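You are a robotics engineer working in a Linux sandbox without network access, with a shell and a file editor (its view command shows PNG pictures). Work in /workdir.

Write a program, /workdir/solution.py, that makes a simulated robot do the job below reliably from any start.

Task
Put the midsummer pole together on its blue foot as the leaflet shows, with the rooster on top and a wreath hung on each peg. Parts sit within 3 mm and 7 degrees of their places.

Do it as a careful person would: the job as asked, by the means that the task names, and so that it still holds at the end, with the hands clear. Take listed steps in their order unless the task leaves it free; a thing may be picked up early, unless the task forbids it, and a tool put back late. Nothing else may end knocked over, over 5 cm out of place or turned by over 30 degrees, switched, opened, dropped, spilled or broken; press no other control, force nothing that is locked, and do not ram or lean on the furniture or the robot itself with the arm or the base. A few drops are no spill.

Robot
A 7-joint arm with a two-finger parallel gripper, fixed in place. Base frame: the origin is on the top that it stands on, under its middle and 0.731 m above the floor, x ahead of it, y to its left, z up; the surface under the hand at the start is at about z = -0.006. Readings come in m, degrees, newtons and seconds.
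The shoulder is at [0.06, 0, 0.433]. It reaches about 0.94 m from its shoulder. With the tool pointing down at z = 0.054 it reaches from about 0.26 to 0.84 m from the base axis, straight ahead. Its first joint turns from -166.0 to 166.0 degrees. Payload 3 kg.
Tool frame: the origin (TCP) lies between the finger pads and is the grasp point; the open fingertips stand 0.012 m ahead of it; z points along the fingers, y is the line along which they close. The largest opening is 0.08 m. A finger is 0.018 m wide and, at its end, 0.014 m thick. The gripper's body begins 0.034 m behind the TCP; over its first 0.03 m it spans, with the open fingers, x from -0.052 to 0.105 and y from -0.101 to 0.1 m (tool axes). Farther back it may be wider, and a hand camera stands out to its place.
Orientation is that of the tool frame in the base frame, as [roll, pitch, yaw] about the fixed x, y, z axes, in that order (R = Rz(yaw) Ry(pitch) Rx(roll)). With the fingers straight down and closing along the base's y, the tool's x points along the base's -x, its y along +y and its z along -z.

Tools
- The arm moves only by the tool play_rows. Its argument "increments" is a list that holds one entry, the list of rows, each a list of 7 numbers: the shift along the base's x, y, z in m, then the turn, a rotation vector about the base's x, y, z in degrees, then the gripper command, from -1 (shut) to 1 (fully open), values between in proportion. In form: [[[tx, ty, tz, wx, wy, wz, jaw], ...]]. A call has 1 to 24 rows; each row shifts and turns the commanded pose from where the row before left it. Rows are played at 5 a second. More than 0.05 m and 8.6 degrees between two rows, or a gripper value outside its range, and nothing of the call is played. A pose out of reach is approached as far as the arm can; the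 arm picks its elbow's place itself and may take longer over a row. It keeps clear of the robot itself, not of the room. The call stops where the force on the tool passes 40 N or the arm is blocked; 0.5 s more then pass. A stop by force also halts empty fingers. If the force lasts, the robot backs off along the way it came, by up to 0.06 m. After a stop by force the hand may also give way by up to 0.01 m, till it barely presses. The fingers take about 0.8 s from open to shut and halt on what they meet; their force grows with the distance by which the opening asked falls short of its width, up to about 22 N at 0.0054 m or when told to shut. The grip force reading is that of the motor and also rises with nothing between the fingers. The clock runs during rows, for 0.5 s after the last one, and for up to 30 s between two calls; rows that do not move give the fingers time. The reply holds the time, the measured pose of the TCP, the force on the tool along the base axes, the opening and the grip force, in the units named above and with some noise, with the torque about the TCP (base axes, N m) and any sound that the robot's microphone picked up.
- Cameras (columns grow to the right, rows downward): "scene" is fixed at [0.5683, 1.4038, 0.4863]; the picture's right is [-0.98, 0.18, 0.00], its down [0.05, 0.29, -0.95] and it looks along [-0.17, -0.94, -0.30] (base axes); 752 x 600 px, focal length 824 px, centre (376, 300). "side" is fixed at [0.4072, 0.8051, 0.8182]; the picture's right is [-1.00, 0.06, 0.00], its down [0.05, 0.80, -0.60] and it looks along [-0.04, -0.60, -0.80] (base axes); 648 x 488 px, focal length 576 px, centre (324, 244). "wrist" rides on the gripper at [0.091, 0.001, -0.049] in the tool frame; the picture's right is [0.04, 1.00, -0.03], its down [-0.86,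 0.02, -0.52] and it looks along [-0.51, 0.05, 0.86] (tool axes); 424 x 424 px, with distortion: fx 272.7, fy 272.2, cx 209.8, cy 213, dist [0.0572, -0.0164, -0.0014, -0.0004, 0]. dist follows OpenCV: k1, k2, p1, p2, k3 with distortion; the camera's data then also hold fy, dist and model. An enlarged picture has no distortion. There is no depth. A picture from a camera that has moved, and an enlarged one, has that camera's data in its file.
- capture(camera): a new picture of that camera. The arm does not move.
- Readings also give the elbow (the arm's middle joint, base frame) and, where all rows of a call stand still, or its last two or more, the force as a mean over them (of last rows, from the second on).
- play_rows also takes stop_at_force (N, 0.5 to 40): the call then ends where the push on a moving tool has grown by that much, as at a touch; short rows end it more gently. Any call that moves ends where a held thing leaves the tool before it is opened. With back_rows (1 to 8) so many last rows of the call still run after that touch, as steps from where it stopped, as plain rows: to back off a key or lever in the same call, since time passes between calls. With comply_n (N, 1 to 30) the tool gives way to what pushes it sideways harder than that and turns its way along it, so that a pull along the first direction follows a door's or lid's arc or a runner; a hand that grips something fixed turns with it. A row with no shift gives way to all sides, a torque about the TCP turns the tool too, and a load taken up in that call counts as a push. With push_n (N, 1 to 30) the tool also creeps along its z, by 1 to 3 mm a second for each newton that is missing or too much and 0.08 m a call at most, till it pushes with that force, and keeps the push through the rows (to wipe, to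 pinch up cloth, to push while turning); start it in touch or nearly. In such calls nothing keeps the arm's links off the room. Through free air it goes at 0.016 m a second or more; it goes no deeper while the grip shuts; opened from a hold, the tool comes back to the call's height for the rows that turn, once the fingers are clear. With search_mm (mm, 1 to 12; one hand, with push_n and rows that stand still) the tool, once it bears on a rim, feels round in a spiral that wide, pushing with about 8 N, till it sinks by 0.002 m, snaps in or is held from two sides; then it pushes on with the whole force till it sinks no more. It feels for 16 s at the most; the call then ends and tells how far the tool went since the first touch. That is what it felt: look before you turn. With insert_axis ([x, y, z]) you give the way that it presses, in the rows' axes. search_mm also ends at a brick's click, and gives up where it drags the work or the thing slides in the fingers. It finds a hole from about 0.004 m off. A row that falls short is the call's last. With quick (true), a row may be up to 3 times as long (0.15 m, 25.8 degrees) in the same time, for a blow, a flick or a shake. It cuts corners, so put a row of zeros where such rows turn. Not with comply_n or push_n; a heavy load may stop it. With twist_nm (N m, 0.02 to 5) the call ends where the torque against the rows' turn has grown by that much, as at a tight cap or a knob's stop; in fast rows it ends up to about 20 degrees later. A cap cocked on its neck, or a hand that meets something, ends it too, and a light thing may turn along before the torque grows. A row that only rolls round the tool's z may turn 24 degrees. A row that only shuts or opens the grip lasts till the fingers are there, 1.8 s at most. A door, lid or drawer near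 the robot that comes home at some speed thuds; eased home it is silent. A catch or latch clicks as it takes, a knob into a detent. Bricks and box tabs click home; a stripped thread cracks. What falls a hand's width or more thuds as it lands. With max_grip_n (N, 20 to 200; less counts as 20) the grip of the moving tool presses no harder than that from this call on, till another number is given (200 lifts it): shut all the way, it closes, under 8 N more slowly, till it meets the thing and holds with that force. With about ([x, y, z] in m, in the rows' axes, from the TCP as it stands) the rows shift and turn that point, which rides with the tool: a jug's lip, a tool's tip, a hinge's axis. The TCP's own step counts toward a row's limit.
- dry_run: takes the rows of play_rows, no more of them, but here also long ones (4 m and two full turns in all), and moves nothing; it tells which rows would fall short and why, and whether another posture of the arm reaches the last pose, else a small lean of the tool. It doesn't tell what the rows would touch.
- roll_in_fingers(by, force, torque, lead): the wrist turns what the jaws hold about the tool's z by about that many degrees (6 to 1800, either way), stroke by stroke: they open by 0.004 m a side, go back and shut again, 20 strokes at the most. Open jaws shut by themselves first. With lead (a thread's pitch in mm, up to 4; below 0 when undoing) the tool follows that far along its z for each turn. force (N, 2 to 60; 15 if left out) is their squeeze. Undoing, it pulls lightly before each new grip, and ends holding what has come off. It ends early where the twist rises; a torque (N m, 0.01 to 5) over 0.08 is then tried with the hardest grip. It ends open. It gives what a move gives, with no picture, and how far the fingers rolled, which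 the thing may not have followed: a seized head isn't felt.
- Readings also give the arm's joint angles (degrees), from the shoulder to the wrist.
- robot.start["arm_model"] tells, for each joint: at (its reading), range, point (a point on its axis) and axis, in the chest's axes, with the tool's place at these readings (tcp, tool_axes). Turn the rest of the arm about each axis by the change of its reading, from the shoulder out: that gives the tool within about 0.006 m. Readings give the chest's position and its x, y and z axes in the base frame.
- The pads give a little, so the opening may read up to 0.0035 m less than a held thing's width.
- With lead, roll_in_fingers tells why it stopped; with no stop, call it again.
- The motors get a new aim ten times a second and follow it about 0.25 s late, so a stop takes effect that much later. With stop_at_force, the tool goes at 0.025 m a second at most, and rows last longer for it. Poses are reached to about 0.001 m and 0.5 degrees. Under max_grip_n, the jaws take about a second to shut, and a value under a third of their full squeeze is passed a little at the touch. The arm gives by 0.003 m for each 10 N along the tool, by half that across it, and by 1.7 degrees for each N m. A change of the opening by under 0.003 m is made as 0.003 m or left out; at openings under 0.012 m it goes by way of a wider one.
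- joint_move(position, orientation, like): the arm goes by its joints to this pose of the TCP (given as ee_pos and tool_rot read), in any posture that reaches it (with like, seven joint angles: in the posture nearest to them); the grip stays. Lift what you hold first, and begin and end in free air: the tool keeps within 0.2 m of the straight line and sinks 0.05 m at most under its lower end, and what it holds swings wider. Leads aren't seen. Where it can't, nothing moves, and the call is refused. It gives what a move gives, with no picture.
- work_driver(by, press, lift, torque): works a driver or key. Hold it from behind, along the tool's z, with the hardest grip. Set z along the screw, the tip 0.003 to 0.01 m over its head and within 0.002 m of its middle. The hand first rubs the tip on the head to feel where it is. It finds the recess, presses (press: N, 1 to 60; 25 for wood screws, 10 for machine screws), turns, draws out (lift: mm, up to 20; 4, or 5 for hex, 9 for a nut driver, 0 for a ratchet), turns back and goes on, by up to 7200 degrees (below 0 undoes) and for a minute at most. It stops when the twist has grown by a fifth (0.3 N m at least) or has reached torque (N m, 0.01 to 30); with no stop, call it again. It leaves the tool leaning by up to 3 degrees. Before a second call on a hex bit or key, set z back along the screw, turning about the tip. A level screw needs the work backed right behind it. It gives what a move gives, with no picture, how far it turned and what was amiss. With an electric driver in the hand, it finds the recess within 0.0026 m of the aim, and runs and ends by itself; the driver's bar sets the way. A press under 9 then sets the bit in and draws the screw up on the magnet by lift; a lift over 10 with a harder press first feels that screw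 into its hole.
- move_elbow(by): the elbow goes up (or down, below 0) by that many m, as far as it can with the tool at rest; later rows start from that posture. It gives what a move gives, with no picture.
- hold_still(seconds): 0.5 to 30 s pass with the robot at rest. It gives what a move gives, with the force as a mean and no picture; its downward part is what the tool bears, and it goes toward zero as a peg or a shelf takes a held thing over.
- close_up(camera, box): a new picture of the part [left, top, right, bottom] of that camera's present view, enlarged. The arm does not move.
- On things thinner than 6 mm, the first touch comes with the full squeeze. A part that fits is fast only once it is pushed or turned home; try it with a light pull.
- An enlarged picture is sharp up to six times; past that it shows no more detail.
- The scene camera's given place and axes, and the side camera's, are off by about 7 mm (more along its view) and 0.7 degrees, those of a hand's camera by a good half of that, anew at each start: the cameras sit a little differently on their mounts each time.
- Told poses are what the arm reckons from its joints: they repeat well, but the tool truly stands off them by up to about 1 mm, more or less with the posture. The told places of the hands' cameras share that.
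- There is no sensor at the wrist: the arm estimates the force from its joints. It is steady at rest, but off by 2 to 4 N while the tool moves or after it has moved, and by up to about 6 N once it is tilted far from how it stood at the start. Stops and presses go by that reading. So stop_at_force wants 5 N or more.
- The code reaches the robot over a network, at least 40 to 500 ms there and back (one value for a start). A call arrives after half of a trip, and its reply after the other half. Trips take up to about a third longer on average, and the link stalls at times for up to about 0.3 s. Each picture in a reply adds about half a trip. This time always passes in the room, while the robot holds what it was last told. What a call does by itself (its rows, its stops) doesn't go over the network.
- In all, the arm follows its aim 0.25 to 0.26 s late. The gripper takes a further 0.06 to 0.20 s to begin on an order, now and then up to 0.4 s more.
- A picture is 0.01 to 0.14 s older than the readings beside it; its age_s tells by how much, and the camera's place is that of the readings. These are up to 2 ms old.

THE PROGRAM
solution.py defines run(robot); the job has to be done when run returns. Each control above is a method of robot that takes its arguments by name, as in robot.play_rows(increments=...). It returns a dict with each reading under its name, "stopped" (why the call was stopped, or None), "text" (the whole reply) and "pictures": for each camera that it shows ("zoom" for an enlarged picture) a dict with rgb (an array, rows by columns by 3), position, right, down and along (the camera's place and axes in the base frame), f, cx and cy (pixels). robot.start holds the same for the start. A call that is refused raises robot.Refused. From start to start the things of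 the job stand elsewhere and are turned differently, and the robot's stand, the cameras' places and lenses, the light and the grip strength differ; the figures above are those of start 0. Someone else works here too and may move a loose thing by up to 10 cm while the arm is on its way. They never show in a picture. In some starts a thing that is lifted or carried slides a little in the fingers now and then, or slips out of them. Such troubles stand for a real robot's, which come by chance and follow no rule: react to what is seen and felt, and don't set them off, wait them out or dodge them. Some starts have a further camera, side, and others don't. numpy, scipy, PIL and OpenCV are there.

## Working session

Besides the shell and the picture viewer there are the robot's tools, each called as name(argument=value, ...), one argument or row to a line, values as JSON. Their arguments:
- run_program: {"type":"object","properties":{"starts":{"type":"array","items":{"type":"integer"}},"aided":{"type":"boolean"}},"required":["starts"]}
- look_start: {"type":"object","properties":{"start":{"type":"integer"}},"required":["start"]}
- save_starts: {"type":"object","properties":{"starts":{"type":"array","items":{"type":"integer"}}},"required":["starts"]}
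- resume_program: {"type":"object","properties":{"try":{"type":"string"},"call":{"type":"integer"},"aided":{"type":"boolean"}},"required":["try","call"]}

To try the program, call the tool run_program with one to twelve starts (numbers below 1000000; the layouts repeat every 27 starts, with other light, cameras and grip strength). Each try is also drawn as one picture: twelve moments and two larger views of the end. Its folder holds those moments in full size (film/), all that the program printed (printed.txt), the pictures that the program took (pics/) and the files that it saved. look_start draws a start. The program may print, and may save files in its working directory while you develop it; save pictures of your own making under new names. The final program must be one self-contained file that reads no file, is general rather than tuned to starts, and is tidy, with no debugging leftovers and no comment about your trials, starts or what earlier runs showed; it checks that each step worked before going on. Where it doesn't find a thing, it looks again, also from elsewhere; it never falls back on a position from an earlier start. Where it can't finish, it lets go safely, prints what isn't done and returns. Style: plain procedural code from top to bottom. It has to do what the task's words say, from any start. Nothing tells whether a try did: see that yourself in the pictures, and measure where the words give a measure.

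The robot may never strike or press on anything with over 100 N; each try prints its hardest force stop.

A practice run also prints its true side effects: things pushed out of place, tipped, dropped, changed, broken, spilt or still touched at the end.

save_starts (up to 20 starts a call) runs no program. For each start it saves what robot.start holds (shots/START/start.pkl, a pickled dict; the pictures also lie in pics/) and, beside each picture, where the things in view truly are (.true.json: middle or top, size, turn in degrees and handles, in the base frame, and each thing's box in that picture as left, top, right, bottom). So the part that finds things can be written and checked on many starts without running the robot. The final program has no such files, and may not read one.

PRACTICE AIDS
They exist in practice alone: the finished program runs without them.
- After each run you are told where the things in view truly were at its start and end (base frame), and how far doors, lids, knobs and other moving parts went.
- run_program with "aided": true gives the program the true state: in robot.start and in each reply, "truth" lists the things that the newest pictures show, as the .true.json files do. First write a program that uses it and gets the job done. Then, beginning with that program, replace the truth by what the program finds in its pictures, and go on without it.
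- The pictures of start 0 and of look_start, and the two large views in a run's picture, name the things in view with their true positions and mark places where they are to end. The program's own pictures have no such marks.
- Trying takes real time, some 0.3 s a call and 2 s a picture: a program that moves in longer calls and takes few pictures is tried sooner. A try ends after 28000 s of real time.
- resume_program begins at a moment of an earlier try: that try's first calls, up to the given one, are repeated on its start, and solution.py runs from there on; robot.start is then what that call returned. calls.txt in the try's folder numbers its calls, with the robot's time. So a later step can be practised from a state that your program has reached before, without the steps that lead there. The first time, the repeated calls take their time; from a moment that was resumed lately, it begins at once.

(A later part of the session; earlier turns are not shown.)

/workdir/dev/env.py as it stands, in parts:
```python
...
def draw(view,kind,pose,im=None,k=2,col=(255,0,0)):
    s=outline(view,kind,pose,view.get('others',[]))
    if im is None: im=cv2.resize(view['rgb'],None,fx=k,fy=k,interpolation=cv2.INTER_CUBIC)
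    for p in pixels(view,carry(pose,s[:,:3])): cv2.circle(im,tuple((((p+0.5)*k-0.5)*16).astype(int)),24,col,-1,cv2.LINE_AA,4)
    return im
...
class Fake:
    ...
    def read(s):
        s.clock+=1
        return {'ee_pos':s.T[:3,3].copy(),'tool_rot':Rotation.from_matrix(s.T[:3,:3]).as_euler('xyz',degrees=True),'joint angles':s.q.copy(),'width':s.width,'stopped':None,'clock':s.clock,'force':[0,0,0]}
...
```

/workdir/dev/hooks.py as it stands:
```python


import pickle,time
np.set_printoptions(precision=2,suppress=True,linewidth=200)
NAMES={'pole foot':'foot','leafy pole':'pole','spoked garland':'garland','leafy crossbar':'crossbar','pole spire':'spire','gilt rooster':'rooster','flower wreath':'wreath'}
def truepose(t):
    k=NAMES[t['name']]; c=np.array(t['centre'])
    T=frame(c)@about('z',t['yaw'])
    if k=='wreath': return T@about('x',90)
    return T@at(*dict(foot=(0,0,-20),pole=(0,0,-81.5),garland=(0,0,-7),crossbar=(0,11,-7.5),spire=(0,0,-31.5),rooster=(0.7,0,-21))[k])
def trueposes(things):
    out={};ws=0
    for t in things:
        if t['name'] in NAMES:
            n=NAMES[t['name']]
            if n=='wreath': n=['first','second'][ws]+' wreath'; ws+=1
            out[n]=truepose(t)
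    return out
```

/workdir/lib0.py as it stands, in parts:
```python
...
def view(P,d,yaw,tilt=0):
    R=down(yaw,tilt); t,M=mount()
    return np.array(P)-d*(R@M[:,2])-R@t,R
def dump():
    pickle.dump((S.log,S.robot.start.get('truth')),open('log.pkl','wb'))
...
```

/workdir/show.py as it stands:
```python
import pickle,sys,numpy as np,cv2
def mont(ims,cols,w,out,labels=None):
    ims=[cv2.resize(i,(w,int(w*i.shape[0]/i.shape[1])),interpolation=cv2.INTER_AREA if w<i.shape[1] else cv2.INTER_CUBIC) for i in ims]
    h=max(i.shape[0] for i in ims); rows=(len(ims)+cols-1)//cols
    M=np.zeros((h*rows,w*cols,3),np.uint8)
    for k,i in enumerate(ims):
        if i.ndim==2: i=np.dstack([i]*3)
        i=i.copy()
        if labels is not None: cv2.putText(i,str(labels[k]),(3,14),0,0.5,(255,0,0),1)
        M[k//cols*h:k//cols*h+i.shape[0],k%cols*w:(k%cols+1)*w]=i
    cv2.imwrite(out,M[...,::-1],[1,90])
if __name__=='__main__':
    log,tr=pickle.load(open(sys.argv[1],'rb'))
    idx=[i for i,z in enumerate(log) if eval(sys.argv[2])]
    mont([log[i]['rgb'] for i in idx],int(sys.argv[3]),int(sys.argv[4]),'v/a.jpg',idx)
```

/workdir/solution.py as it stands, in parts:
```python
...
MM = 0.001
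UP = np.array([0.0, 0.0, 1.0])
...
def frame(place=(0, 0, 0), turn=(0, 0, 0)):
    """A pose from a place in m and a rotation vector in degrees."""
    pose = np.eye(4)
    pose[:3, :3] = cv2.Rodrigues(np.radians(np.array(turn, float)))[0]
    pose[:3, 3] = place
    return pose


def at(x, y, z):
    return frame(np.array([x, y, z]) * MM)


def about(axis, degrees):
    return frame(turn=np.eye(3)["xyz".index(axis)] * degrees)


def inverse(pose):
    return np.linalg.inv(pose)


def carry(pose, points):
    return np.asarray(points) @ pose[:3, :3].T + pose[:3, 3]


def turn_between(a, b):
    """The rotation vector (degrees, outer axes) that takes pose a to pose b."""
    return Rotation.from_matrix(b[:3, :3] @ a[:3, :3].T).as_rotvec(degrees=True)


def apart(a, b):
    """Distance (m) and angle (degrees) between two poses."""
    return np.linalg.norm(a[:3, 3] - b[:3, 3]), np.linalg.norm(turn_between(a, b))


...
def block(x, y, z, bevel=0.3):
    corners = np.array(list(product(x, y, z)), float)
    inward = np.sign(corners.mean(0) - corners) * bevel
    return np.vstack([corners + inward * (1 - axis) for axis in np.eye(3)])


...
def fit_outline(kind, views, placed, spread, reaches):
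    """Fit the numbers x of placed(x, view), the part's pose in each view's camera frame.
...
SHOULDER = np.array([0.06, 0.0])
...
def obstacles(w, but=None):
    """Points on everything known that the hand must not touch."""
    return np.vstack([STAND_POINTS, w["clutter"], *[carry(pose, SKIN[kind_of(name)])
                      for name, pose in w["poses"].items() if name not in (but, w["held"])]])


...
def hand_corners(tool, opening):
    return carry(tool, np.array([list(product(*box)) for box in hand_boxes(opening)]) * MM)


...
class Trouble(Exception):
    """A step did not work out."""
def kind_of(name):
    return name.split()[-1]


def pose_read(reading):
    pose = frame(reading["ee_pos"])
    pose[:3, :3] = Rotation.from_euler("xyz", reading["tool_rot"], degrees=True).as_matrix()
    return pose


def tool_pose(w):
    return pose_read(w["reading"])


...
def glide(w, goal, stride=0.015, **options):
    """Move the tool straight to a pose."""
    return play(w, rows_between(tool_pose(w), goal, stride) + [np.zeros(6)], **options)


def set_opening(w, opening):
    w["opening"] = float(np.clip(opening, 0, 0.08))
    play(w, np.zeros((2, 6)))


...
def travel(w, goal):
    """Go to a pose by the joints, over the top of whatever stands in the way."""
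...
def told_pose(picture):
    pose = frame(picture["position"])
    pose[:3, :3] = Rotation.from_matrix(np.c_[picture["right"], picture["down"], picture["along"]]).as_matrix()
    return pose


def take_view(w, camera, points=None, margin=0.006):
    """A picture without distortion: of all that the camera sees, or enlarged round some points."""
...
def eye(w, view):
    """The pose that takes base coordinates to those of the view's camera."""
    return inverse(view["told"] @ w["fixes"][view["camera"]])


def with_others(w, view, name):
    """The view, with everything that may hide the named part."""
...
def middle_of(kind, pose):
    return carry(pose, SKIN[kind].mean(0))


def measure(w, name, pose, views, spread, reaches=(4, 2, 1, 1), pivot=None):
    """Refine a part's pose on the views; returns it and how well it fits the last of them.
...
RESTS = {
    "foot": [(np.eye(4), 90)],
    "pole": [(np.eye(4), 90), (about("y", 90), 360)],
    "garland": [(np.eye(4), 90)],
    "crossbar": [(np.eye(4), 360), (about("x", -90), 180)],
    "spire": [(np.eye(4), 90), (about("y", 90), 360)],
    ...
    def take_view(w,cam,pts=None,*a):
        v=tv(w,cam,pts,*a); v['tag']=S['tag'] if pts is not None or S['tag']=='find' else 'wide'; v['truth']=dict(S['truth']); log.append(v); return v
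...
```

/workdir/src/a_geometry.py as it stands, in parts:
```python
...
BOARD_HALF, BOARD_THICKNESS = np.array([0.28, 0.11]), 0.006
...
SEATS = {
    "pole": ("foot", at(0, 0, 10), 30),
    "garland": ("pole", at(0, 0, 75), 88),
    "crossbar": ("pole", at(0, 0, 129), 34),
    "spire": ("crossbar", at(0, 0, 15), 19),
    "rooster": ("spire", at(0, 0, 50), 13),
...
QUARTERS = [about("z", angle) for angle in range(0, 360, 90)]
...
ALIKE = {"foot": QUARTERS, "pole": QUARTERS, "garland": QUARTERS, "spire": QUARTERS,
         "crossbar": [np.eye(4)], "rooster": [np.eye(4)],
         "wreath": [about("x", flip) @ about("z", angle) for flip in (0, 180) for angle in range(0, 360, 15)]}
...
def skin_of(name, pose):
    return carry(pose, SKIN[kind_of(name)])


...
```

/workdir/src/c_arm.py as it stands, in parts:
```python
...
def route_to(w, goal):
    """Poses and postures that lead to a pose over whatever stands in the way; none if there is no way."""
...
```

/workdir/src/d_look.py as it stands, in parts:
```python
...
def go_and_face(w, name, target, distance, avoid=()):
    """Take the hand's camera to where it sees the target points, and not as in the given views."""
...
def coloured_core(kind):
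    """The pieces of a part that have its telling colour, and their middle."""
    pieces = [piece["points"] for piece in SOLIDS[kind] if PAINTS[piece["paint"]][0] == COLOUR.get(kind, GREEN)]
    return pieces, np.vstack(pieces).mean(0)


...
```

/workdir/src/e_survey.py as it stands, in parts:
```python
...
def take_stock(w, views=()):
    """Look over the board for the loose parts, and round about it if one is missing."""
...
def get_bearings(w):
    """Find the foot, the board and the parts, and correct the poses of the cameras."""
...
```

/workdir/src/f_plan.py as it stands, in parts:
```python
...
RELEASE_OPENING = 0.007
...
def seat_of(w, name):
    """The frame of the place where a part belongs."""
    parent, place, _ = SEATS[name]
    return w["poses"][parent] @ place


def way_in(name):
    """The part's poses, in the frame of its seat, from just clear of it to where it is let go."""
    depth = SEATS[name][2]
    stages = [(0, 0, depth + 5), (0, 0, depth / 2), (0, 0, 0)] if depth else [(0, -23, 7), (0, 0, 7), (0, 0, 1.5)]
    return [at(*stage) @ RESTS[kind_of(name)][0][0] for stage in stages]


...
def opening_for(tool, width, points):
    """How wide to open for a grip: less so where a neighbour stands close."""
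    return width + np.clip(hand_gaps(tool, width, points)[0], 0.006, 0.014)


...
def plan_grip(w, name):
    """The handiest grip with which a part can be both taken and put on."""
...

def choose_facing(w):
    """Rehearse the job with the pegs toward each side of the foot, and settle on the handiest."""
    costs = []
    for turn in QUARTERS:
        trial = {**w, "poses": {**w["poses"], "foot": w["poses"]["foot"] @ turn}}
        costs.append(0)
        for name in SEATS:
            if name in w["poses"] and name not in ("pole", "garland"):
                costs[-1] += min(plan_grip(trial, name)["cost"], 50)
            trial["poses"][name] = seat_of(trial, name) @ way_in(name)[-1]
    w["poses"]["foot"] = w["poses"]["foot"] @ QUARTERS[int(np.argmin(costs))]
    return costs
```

```bash
cd /workdir && cat > src/g_work.py <<'E'


# ---------------------------------------------------------------- taking a part

# The turns about the vertical to try, since a wide view doesn't tell them apart.
DOUBTS = {"pole": range(0, 90, 18), "garland": range(0, 90, 10), "crossbar": (0, 180),
          "spire": range(0, 90, 18), "rooster": (0, 180), "wreath": (0,)}


def is_upright(name, pose):
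    return abs(pose[2, 2]) < 0.5 if kind_of(name) == "wreath" else pose[2, 2] > 0.9


def refit(w, name, pose, views, reaches):
    """Measure a loose part; if it then stands flat on the board, take it to do so exactly."""
    pose, shares = measure(w, name, pose, views, (5, 5, 4, 3, 3, 8), reaches)
    axis = np.abs(pose[2, :3]).argmax()
    lean = np.degrees(np.cross(pose[:3, axis] * np.sign(pose[2, axis]), UP))
    height = skin_of(name, pose)[:, 2].min() - w["ground"]
    if kind_of(name) != "wreath" and np.linalg.norm(lean) < 3:
        pivot = frame(middle_of(name, pose))
        pose = pivot @ frame(turn=lean) @ inverse(pivot) @ pose
        height = skin_of(name, pose)[:, 2].min() - w["ground"]
        for level in (0, -BOARD_THICKNESS):
            if abs(height - level) < 0.002:
                return measure(w, name, frame(UP * (level - height)) @ pose, views, (3, 3, 0.4, 0.1, 0.1, 5), (2, 1))
    return pose, shares


def locate(w, name):
    """Measure a loose part closely from two sides; returns the views."""
    kind, views = kind_of(name), []
    for _ in range(2):
        points = skin_of(name, w["poses"][name])
        go_and_face(w, name, points, 0.24 if kind in ("pole", "crossbar") else 0.18, views)
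        views.append(take_view(w, "wrist", points, 0.014))
    pivot = frame(carry(w["poses"][name], coloured_core(kind)[1]))
    trials = [measure(w, name, pivot @ about("z", angle) @ inverse(pivot) @ w["poses"][name], views,
                      (5, 5, 4, 3, 3, 8), (8, 4, 2, 1)) for angle in DOUBTS[kind]]
    pose, shares = refit(w, name, max(trials, key=lambda trial: trial[1].mean())[0], views, (2, 1))
    if shares.min() < 0.33:
        del w["poses"][name]
        raise Trouble(f"the {name} is not where it was seen")
    w["poses"][name] = pose
    return views


def look_again(w, name, views):
    """Add a view of a loose part from where the hand is, and make sure that it is still there."""
    old = w["poses"][name]
    views.append(take_view(w, "wrist", skin_of(name, old)))
    pose, shares = refit(w, name, old, views, (2, 1))
    if shares[-1] < 0.3:
        del w["poses"][name]
        raise Trouble(f"the {name} has been moved")
    w["poses"][name] = pose
    return pose


def settle(w, goal):
    """Creep up on a pose till the readings say that the tool is there."""
    for _ in range(3):
        if np.all(apart(tool_pose(w), goal) < np.array([0.3 * MM, 0.25])):
            break
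        glide(w, goal, 0.008)


def pick(w, name):
    """Grip a loose part and lift it; returns the turn with which it is to be put on."""
    views = locate(w, name)
    plan = plan_grip(w, name)
    if plan["cost"] == np.inf:
        raise Trouble(f"there is no way to grip the {name}")
    hold = inverse(w["poses"][name]) @ plan["take"]
    clear = max(skin_of(name, w["poses"][name])[:, 2].max() + 0.012, w["ground"] + 0.035)
    rise = frame(UP * (clear - hand_corners(plan["take"], 0)[..., 2].min()))
    opening = opening_for(plan["take"], plan["width"], obstacles(w, but=name))
    set_opening(w, max(opening, 0.04))
    travel(w, rise @ plan["take"])
    tool = look_again(w, name, views) @ hold
    set_opening(w, opening)
    glide(w, rise @ tool)
    try:
        if glide(w, tool, 0.004, stop_at_force=7):
            raise Trouble(f"the hand met something on its way to the {name}")
        settle(w, look_again(w, name, views) @ hold)
        set_opening(w, 0)
        if abs(w["reading"]["width"] + 0.001 - plan["width"]) > 0.0035:
            raise Trouble(f"the fingers did not get the {name} squarely")
    except Trouble:
        set_opening(w, opening)
        glide(w, rise @ tool)
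        raise
    grip = inverse(tool_pose(w)) @ w["poses"][name]
    change = grip @ hold
    w["grip"] = frame(change[:3, 3] * (1, 0, 1), turn_between(np.eye(4), change) * (0, 1, 0)) @ inverse(hold)
    w["held"], w["held width"], w["taken at"] = name, w["reading"]["width"], tool_pose(w)
    w["turn"] = inverse(seat_of(w, name) @ way_in(name)[-1]) @ plan["put"] @ inverse(hold)
    glide(w, frame(UP * 0.05) @ tool_pose(w), 0.006)


# ---------------------------------------------------------------- putting it on

def measure_joint(w, name, views, spread, reaches):
    """Fit a part, in the hand or just put on, together with what it goes onto.

    spread is how far the part may have shifted (mm) and turned (degrees): in the hand along the
    tool's axes, else along those of its seat. Returns how well the part fits each view.
    """
    stack = [other for other in w["mounted"][1:] if kind_of(other) != "wreath"] or ["foot"]
    joint = seat_of(w, name) @ at(0, 0, SEATS[name][2] if w["held"] else 0)
    clocks = sorted({(view["camera"], view["clock"]) for view in views})
    entries = [{**with_others(w, view, other), "name": other, "eye": eye(w, view),
                "slack": clocks.index((view["camera"], view["clock"]))} for other in [name] + stack for view in views]
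    relative = {other: inverse(joint) @ w["poses"][other] for other in [name] + stack}

    def pose_of(x, other, tool):
        own = frame(x[6:9] * MM, x[9:12]) if other == name else np.eye(4)
        if other == w["held"]:
            return tool @ at(0, 0, 4) @ own @ at(0, 0, -4) @ w["grip"]
        return joint @ frame(x[:3] * MM, x[3:6]) @ own @ relative[other]

    def placed(x, entry):
        seen = entry["eye"] @ pose_of(x, entry["name"], entry["tool"])
        seen[:2, 3] += x[12:].reshape(-1, 2)[entry["slack"]] * MM
        return seen

    slack = [2 if camera == "scene" else 0.01 if (camera, clock) == clocks[-1] else 0.3 for camera, clock in clocks]
    lean = 0.05 if stack == ["foot"] else 0.4
    x, shares = fit_outline(entries, placed, [1, 1, 0.3, lean, lean, 1, *spread, *np.repeat(slack, 2)], reaches)
    for other in [name] + stack:
        w["poses"][other] = pose_of(x, other, tool_pose(w))
    if w["held"]:
        w["grip"] = pose_of(x, name, np.eye(4))
    return shares.reshape(-1, len(views))


def joint_points(w, name):
    """Points round the place where the held part meets its seat."""
    if kind_of(name) == "wreath":
        return carry(seat_of(w, name), block((-28, 28), (-30, 18), (-20, 35)) * MM)
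    return carry(seat_of(w, name) @ at(0, 0, SEATS[name][2]), block((-18, 18), (-18, 18), (-25, 35)) * MM)


def tool_for(w, name, stage):
    """The tool's pose that has the held part at a stage of its way in."""
    return seat_of(w, name) @ stage @ w["turn"] @ inverse(w["grip"])


def line_up(w, name):
    """Bring the held part to just before its seat, measuring both till they are in line."""
    entry = way_in(name)[0]
    aside = tool_for(w, name, (at(0, 0, 15) if SEATS[name][2] else at(0, -15, 0)) @ entry)
    shifts = (35, -35, 0) if SEATS[name][2] else (0,)
    travel(w, next((aside @ at(0, y, 0) for y in shifts if route_to(w, aside @ at(0, y, 0))), aside))
    points = np.vstack([joint_points(w, name), skin_of(name, tool_pose(w) @ w["grip"])])
    first = [take_view(w, camera, points) for camera in w["cameras"]]
    measure_joint(w, name, first, (2, 0.3, 2, 0.3, 3, 1.5), (10, 6, 3, 2, 1, 1))
    glide(w, tool_for(w, name, (at(0, 0, 15) if SEATS[name][2] else at(0, -15, 0)) @ entry), 0.01)
    for _ in range(3):
        settle(w, tool_for(w, name, entry))
        views = [take_view(w, camera, joint_points(w, name), 0) for camera in w["cameras"]]
        measure_joint(w, name, first[-1:] + views, (1, 0.3, 1, 0.3, 1, 1), (3, 2, 1, 1))
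        if apart(w["poses"][name], seat_of(w, name) @ entry @ w["turn"])[0] < 1.2 * MM:
            break
    settle(w, tool_for(w, name, entry))


def short_of_seat(w, name):
    """How far the held part still is above its place."""
    return (inverse(seat_of(w, name)) @ tool_pose(w) @ w["grip"])[2, 3]


def slide_on(w, name):
    depth = SEATS[name][2]
    for height, stride, force in ((depth - 5, 1, 6), (3, 2.5, 8), (-3, 0.8, 9)):
        stopped = glide(w, tool_for(w, name, at(0, 0, height)), stride * MM, stop_at_force=force)
        print("   slide", height, short_of_seat(w, name) / MM, w["reading"]["force"], stopped)
        if stopped:
            break
    if short_of_seat(w, name) > 1.5 * MM and short_of_seat(w, name) < (depth - 3) * MM:
        stopped = glide(w, tool_for(w, name, at(0, 0, -8)), MM, stop_at_force=25)
        print("   press", short_of_seat(w, name) / MM, w["reading"]["force"], stopped)


def hang(w, name):
    for stage in way_in(name)[1:]:
        glide(w, tool_for(w, name, stage), 0.003)
    settle(w, tool_for(w, name, way_in(name)[-1]))


def let_go(w):
    name, w["held"] = w["held"], None
    w["poses"][name] = tool_pose(w) @ w["grip"]
    set_opening(w, w["held width"] + RELEASE_OPENING)
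    glide(w, tool_pose(w) @ at(0, 0, -45), 0.006)


def inspect(w, name):
    """Look at a part that has been put on from two sides, and tell whether it is in its place."""
    points, views = skin_of(name, w["poses"][name]), []
    points = np.vstack([points, joint_points(w, name)])
    for _ in range(2):
        go_and_face(w, name, points, 0.24 if name in ("pole", "crossbar") else 0.18, views)
        if not views:
            set_opening(w, 0.08)
        views.append(take_view(w, "wrist", points))
    views += [take_view(w, camera, points) for camera in w["cameras"][:-1]]
    shares = measure_joint(w, name, views, (2, 2, 3, 2, 2, 4), (6, 3, 2, 1, 1))
    rel = inverse(seat_of(w, name)) @ w["poses"][name] @ inverse(w["turn"])
    print("   inspect", rel[:3, 3] / MM, turn_between(RESTS[kind_of(name)][0][0], rel))
    w["poses"][name] = w["poses"][name] @ inverse(w["turn"])
    return shares[0].max() > 0.35


def new_world(robot):
    start = robot.start
    return {"robot": robot, "reading": start, "opening": 0.08, "held": None, "poses": {}, "mounted": ["foot"],
            "ground": 0.0, "clutter": np.zeros((0, 3)), "cameras": ["wrist"],
            "mount": inverse(pose_read(start)) @ told_pose(start["pictures"]["wrist"]),
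            "fixes": {"scene": np.eye(4), "wrist": np.eye(4)}}


def run(robot):
    w = new_world(robot)
    get_bearings(w)
    choose_facing(w)
    for name in SEATS:
        for attempt in range(3):
            try:
                if name not in w["poses"]:
                    take_stock(w)
                if not w["held"]:
                    pick(w, name)
                line_up(w, name)
                (slide_on if SEATS[name][2] else hang)(w, name)
                let_go(w)
                inspect(w, name)
                w["mounted"].append(name)
                break
            except Trouble as trouble:
                print(trouble)
        else:
            return
E
python3 - <<'E'
p='/workdir/src/f_plan.py'; s=open(p).read()
a=s.index('def choose_facing')
s=s[:a]+'''def choose_facing(w):
    foot = w["poses"]["foot"]
    w["poses"]["foot"] = max((foot @ turn for turn in QUARTERS), key=lambda pose: pose[:2, 1] @ (foot[:2, 3] - SHOULDER))
'''
open(p,'w').write(s)
E
cat >> dev/hooks.py <<'E'
import traceback
D=dict(log=[],w=None,stack=[],truth={},events=[])
def world_copy(w): return {k:(dict(v) if isinstance(v,dict) else list(v) if isinstance(v,list) else v) for k,v in w.items() if k not in('robot','reading')}|{'reading':{k:w['reading'][k] for k in('ee_pos','tool_rot','width','clock','joint angles')}}
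def truth_now(w):
    if 'truth' not in w['robot'].start: return {}
    new=trueposes(w['robot'].capture(camera='scene')['truth'])
    if 'first wreath' in new and 'second wreath' not in new: del new['first wreath']
    D['truth'].update(new); return D['truth']
def err(w,n):
    if n not in w['poses']: return 'unknown'
    P=tool_pose(w)@w['grip'] if n==w['held'] else w['poses'][n]; k=kind_of(n)
    c=[T for m,T in D['truth'].items() if kind_of(m)==k]
    if not c: return str(middle_of(n,P)*1000)
    T=min(c,key=lambda T:apart(T,P)[0]); T=min((T@a for a in ALIKE[k]),key=lambda T:apart(T,P)[1])
    return '%s %s'%(((middle_of(n,P)-middle_of(n,T))*1000).round(1),turn_between(T,P).round(1))
def wrap(fn,after=None,before=None):
    f=globals()[fn]
    def g(w,*a,**k):
        D['w']=w; D['stack'].append(fn+(':'+a[0] if a and isinstance(a[0],str) else '')); t=time.process_time()
        b=before(w,*a) if before else None
        try: r=f(w,*a,**k)
        finally: D['stack'].pop()
        if after: after(w,r,b,time.process_time()-t,*a)
        return r
    globals()[fn]=g
def _tv(w,v,b,t,*a):
    v['id']=len(D['log'])
    D['log'].append({**v,'rgb':cv2.imencode('.jpg',v['rgb'],[1,97,cv2.IMWRITE_JPEG_SAMPLING_FACTOR,0x111111])[1],'tag':'/'.join(D['stack']),'wide':len(a)<2})
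wrap('take_view',_tv)
def event(fn):
    def b(w,*a):
        a=[[v['id'] for v in x] if isinstance(x,list) and x and isinstance(x[0],dict) else x for x in a]
        D['events'].append((fn,world_copy(w),a,dict(D['truth']))); return world_copy(w)
    return b
def clk(w): return '[%.0f]'%w['reading']['clock']
def _gb(w,r,b,t):
    truth_now(w); print(clk(w),'bearings',w['cameras'],'fix',w['fixes']['wrist'][:3,3]*1000,turn_between(np.eye(4),w['fixes']['wrist']),'foot',err(w,'foot'),'cpu %.0f'%t)
wrap('get_bearings',_gb)
wrap('calibrate',None,event('calibrate'))
def _rec(w,r,b,t,*a):
    truth_now(w); print(clk(w),'recognise',r,'cpu %.0f'%t,' '.join(n[:3]+err(w,n).split(']')[0]+']' for n in w['poses']))
wrap('recognise',_rec,event('recognise'))
def _loc(w,r,b,t,n,*a):
    truth_now(w); print(clk(w),'locate',n,err(w,n),D['sh'],'cpu %.0f'%t)
wrap('locate',_loc)
def _rf(w,r,b,t,*a): D['sh']=r[1]
wrap('refit',_rf,event('refit'))
def _la(w,r,b,t,n,*a): print(clk(w),'  again',err(w,n),D['sh'])
wrap('look_again',_la)
def desc(T): return 'h%d t%d'%((np.degrees(np.arctan2(T[0,1],-T[1,1]))-np.degrees(np.arctan2(T[1,3],T[0,3]-0.06)))%360, np.round(np.degrees(np.arctan2(T[2,0],-T[2,2]))))
def _pg(w,r,b,t,n,*a):
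    if 'choose_facing' not in D['stack']: print(clk(w),'  plan %.1f'%r['cost'],*((desc(r['take']),desc(r['put']),(inverse(w['poses'][n])@r['take'])[:3,3]*1000) if 'take' in r else ()),'cpu %.0f'%t)
wrap('plan_grip',_pg); wrap('choose_facing',lambda w,r,b,t:print('facing cpu %.0f'%t))
def _pk(w,r,b,t,n,*a):
    truth_now(w); print(clk(w),'  picked, width %.1f'%(1000*w['held width']),err(w,n))
wrap('pick',_pk)
def _mj(w,r,b,t,n,views,*a):
    g=(lambda w:w['grip']) if w['held'] else (lambda w:w['poses'][n]); J=lambda w:seat_of(w,n)@at(0,0,SEATS[n][2])
    print(clk(w),'  joint e%d'%(len(D['events'])-1),'own',((g(w)[:3,3]-g(b)[:3,3])*1000).round(1),turn_between(g(b),g(w)).round(1),'seat',((J(w)[:3,3]-J(b)[:3,3])*1000).round(1),turn_between(J(b),J(w)).round(1),' '.join(str(x) for x in r),'cpu %.1f'%t)
wrap('measure_joint',_mj,event('measure_joint'))
def _in(w,r,b,t,n,*a):
    tr=truth_now(w); print(clk(w),'  after',r,'err',err(w,n))
    if tr: print('      true in foot frame:',' '.join('%s%s%d'%(m[:3],((inverse(w['poses']['foot'])@tr[m])[:3,3]*1000).round(0),turn_between(w['poses']['foot'],tr[m])[2]) for m in tr if m in w['mounted']+[n] or kind_of(m)==kind_of(n)))
wrap('inspect',_in); wrap('line_up')
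def _note(w,r):
    for k in r:
        if 'sound' in k or 'heard' in k: print('     SOUND',r['clock'],r[k])
    if r['stopped']: print('     stop',r['clock'],r['stopped'][:90],r['force'])
wrap('note',None,_note)
_run=run
def run(robot):
    if 'truth' in robot.start: D['truth']=trueposes(robot.start['truth'])
    try: _run(robot)
    except Exception: traceback.print_exc(file=__import__('sys').stdout)
    pickle.dump((D['log'],D['events']),open('log.pkl','wb'))
E
cat src/*.py dev/hooks.py > solution.py; python3 -c "import solution"
```

```text
(no output)
```

run_program(
  starts=[4],
  aided=true,
)

```text
start 4: the program ran to its end; ended at 225 s after 149 calls; force stops 0; side effects: none; picture: runs/011_start4/film.png
truly, at the start (base frame, m): pole foot middle [0.045, -0.454, 0.016], turned -110.0 degrees; leafy pole middle [0.138, -0.329, 0.078], turned -90.0 degrees; spoked garland middle [0.173, -0.233, 0.003], turned -171.0 degrees; leafy crossbar middle [0.031, -0.273, 0.004], turned -71.0 degrees; pole spire middle [0.077, -0.727, 0.028], turned 128.0 degrees; gilt rooster middle [0.14, -0.677, 0.017], turned 82.0 degrees; flower wreath middle [0.006, -0.606, 0.022], turned 85.0 degrees; flower wreath middle [0.017, -0.692, 0.022], turned 89.0 degrees; midsummer pole board middle [0.07, -0.463, 0.003], turned -95.0 degrees; midsummer pole leaflet middle [0.387, -0.537, 0.123], turned -93.0 degrees
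truly, at the end (base frame, m): pole foot middle [0.045, -0.454, 0.016], turned -110.0 degrees; leafy pole middle [0.045, -0.454, 0.09], turned -110.0 degrees; spoked garland middle [0.044, -0.455, 0.09], turned -121.0 degrees; leafy crossbar middle [0.031, -0.273, 0.004], turned -71.0 degrees; pole spire middle [0.077, -0.727, 0.028], turned 128.0 degrees; gilt rooster middle [0.14, -0.677, 0.017], turned 82.0 degrees; flower wreath middle [0.006, -0.606, 0.022], turned 85.0 degrees; flower wreath middle [0.017, -0.692, 0.022], turned 89.0 degrees; midsummer pole board middle [0.07, -0.463, 0.003], turned -95.0 degrees; pocket diary middle [0.325, -0.089, -0.002], turned -85.0 degrees; midsummer pole leaflet middle [0.387, -0.537, 0.123], turned -93.0 degrees
truly, parts that move: disc player play key slides from 0 (shut) to 2 (open) mm: -0 at the start, -0 to -0 on the way, -0 at the end; disc player lid turns from 0 (shut) to 75 (open) degrees: -0 at the start, -0 to -0 on the way, -0 at the end
in row 6: the force on the tool changed by as much as was asked; the commanded pose now lies on the row's line, as far along as the tool got
   press 2.054032106784259 [-0.4, 0.8, 22.8] None
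[136]   joint e9 own [-1.   2.5  1.7] [-0.1  0.5 -0.1] seat [ 0.3 -0.1 -0.4] [-0.  0.  0.] [0.77 0.85 0.8 ] [0.81 0.86 0.82] cpu 0.2
   inspect [0.21 0.17 4.09] [ 0.36 -0.15 -0.03]
[136]   after True err [-0.5  0.1  2.5] [-0.1  0.3 -0.7]
      true in foot frame: foo[-1. -0. -1.]90 pol[-1. -0. 12.]90
[143] locate garland [ 0.1 -0.6  1.3] [ 0.   0.  -0.8] [0.69 0.67] cpu 1
[143]   plan 7.6 h102 t45 h191 t45 [-2.14 -1.24 15.46] cpu 0
[152]   again [-0.8 -0.6  1.6] [ 0.   0.  -0.9] [0.69 0.67 0.69]
[158]   again [-0.9 -0.6  1.7] [ 0.   0.  -0.9] [0.69 0.67 0.69 0.69]
[167]   picked, width 53.5 [-2.6 -2.   1.3] [0.2 0.2 6.4]
[172]   joint e13 own [ 2.3 -0.7  1.4] [ 0.  -1.5  1.7] seat [-0.4  0.  -0.5] [-0.3  0.1  0.1] [0.85 0.62] [0.91 0.76] cpu 0.2
[177]   joint e14 own [-0.3 -0.   0.3] [-0.1  0.5  0. ] seat [ 0.4 -0.1 -0.5] [-0.   0.2 -0.1] [0.64 0.84 0.65] [0.79 0.92 0.85] cpu 0.2
   slide 83 82.94130954100092 [-0.2, -1.7, 2.0] None
     stop 188.2 stopped in row 13: the force on the tool changed by as much as was asked; the commanded po [-0.4, -1.3, 4.2]
   slide 3 54.82328016182899 [-0.4, -1.3, 4.2] stopped in row 13: the force on the tool changed by as much as was asked; the commanded pose now lies on the row's line, as far along as the tool got
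     stop 191.8 stopped in row 14: the force on the tool changed by as much as was asked; the commanded po [-0.7, 1.3, 0.1]
   press 51.893806382554935 [-0.7, 1.3, 0.1] stopped in row 14: the force on the tool changed by as much as was asked; the commanded pose now lies on the row's line, as far along as the tool got
[204]   joint e15 own [-1.2  1.3 -2.6] [ 0.7  0.1 -3.6] seat [-0.4 -0.4 -0.1] [ 0.5 -0.5  0.2] [0.09 0.1  0.03] [0.79 0.77 0.87] cpu 0.3
   inspect [-0.43  2.34 49.39] [ 0.27 -0.89 -3.92]
[204]   after False err [ 0.1 -1.5 51.3] [0.2 0.9 6.6]
      true in foot frame: foo[-1. -0. -1.]90 pol[-1. -0. 12.]90 gar[ 0.  1. 86.]79
[213] locate crossbar [ 0.1 -0.1  0.6] [ 0.1 -0.  -0.5] [0.76 0.81] cpu 1
[213]   plan inf cpu 0
there is no way to grip the crossbar
[219] locate crossbar [0.3 0.4 0.3] [ 0.1  0.  -0.4] [0.83 0.82] cpu 1
[219]   plan inf cpu 0
there is no way to grip the crossbar
[224] locate crossbar [0.  0.1 0.4] [ 0.1  0.  -0.4] [0.82 0.82] cpu 1
[224]   plan inf cpu 0
there is no way to grip the crossbar
```

```bash
cd /workdir && head -24 runs/011_start4/printed.txt | cut -c1-230; cat >> dev/env.py <<'E'
def load(d):
    log,ev=pickle.load(open(glob.glob('runs/'+d+'/log.pkl')[0],'rb'))
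    for v in log: v['rgb']=cv2.imdecode(v['rgb'],1)
    return log,ev
def overlay(w,v):
    im=None
    for n in w['poses']:
        P=v['tool']@w['grip'] if n==w['held'] else w['poses'][n]
        im=draw(with_others(w,v,n),kind_of(n),eye(w,v)@P,im,col=(255,0,0) if n in w['mounted'] else (255,0,255))
    return im
E
python3 - <<'E'
exec(open('dev/env.py').read())
log,ev=load('011_*')
vs=[v for v in log if 'line_up' in v['tag'] or 'inspect' in v['tag']]
mont([v['rgb'] for v in vs],5,380,'v/a.jpg',[str(v['id'])+v['tag'] for v in vs])
E
```

```text
[46] recognise True cpu 4 foo[-0.1  0.   0.2] cro[ 3.1  1.8 -0.3] spi[-1.1  0.7 -0.3] fir[-0.6  0.1  1.2] sec[-2.6 -0.4  1.2] pol[ 0.4  0.1 -0.3] gar[0.4 0.6 0.6] roo[-1.6 -0.8  0.2]
[68] bearings ['scene', 'wrist'] fix [3.2  2.09 0.44] [-0.15  0.4   0.68] foot [-0.2  0.   0.6] [-0.   0.  -0.8] cpu 9
facing cpu 0
[75] locate pole [-0.7  0.   0.8] [-0.1 -0.1 -0.8] [0.76 0.79] cpu 1
[75]   plan 0.1 h256 t0 h251 t0 [  0.   0. 147.] cpu 0
[81]   again [-0.4  0.2  1. ] [ 0.  -0.1 -0.7] [0.75 0.79 0.8 ]
[87]   again [-0.5 -0.   1. ] [ 0.1 -0.1 -0.8] [0.74 0.8  0.81 0.82]
[96]   picked, width 8.4 [-0.   0.2  1.5] [ 0.3 -0.1 -0.2]
[98]   joint e6 own [ 0.3 -0.2 -0.2] [-0.2  0.4 -0.3] seat [-0.4  0.3  0. ] [0.1 0.  0.2] [0.81 0.81] [0.85 0.81] cpu 0.2
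[104]   joint e7 own [0.6 0.2 0.2] [-0.2  0.5  0.1] seat [ 0.  -0.3  0.7] [ 0.1 -0.  -0.1] [0.83 0.85 0.92] [0.8  0.78 0.87] cpu 0.2
[109]   joint e8 own [-0.1 -0.   0.1] [-0.  -0.1  0.1] seat [-0.3  0.  -0.1] [ 0.1 -0.   0. ] [0.82 0.86 0.93] [0.8  0.78 0.87] cpu 0.2
   slide 25 24.543393319185537 [-1.6, -0.2, 1.1] None
   slide 3 3.144999764542938 [-3.6, -0.2, 0.7] None
     stop 121.6 stopped in row 6: the force on the tool changed by as much as was asked; the commanded pos [-4.0, 0.5, 0.5]
   slide -3 2.3447846185627452 [-4.0, 0.5, 0.5] stopped in row 6: the force on the tool changed by as much as was asked; the commanded pose now lies on the row's line, as far along as the tool got
   press 2.054032106784259 [-0.4, 0.8, 22.8] None
[136]   joint e9 own [-1.   2.5  1.7] [-0.1  0.5 -0.1] seat [ 0.3 -0.1 -0.4] [-0.  0.  0.] [0.77 0.85 0.8 ] [0.81 0.86 0.82] cpu 0.2
   inspect [0.21 0.17 4.09] [ 0.36 -0.15 -0.03]
[136]   after True err [-0.5  0.1  2.5] [-0.1  0.3 -0.7]
      true in foot frame: foo[-1. -0. -1.]90 pol[-1. -0. 12.]90
[143] locate garland [ 0.1 -0.6  1.3] [ 0.   0.  -0.8] [0.69 0.67] cpu 1
[143]   plan 7.6 h102 t45 h191 t45 [-2.14 -1.24 15.46] cpu 0
[152]   again [-0.8 -0.6  1.6] [ 0.   0.  -0.9] [0.69 0.67 0.69]
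[158]   again [-0.9 -0.6  1.7] [ 0.   0.  -0.9] [0.69 0.67 0.69 0.69]
```

View /workdir/v/a.jpg

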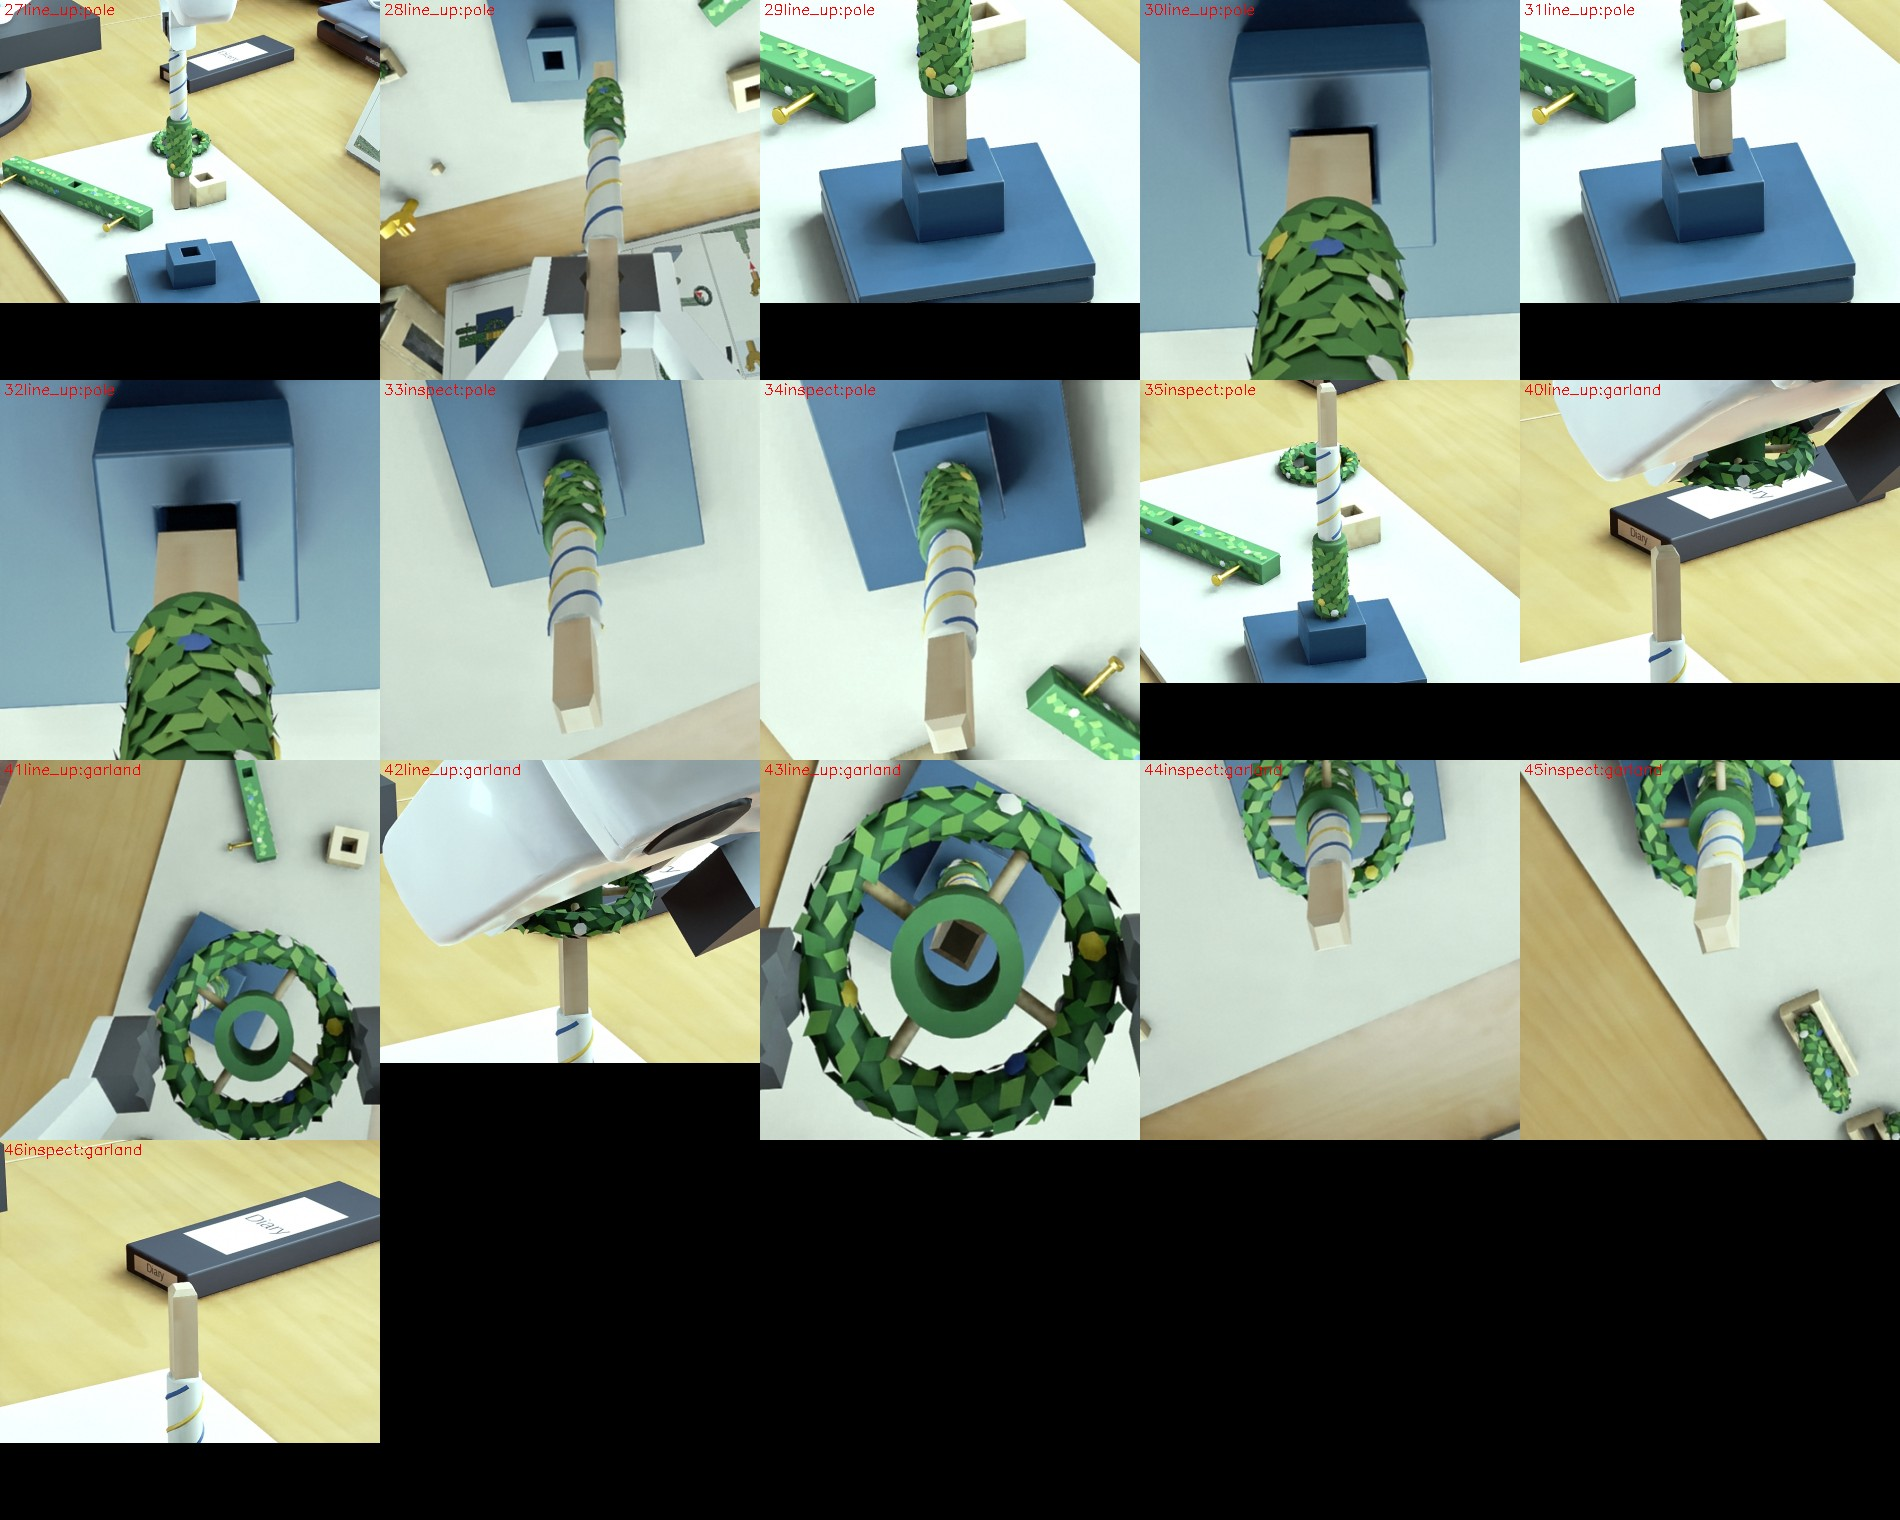

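```bash
cd /workdir && python3 - <<'E'
exec(open('dev/env.py').read())
log,ev=load('011_*')
ims=[]
for e,ids in ((8,[31]),(9,[35,33]),(14,[42,43])):
    fn,w,a,tr=ev[e]; measure_joint(w,a[0],[log[i] for i in a[1]],*a[2:])
    for i in ids:
        im=overlay(w,log[i])
        if log[i]['camera']=='scene': im=im[:,450:1050]
        else: im=cv2.resize(im,(1200,1200))[:,300:900]
        ims.append(im)
mont(ims,5,400,'v/a.jpg')
E
```

```text
(no output)
```

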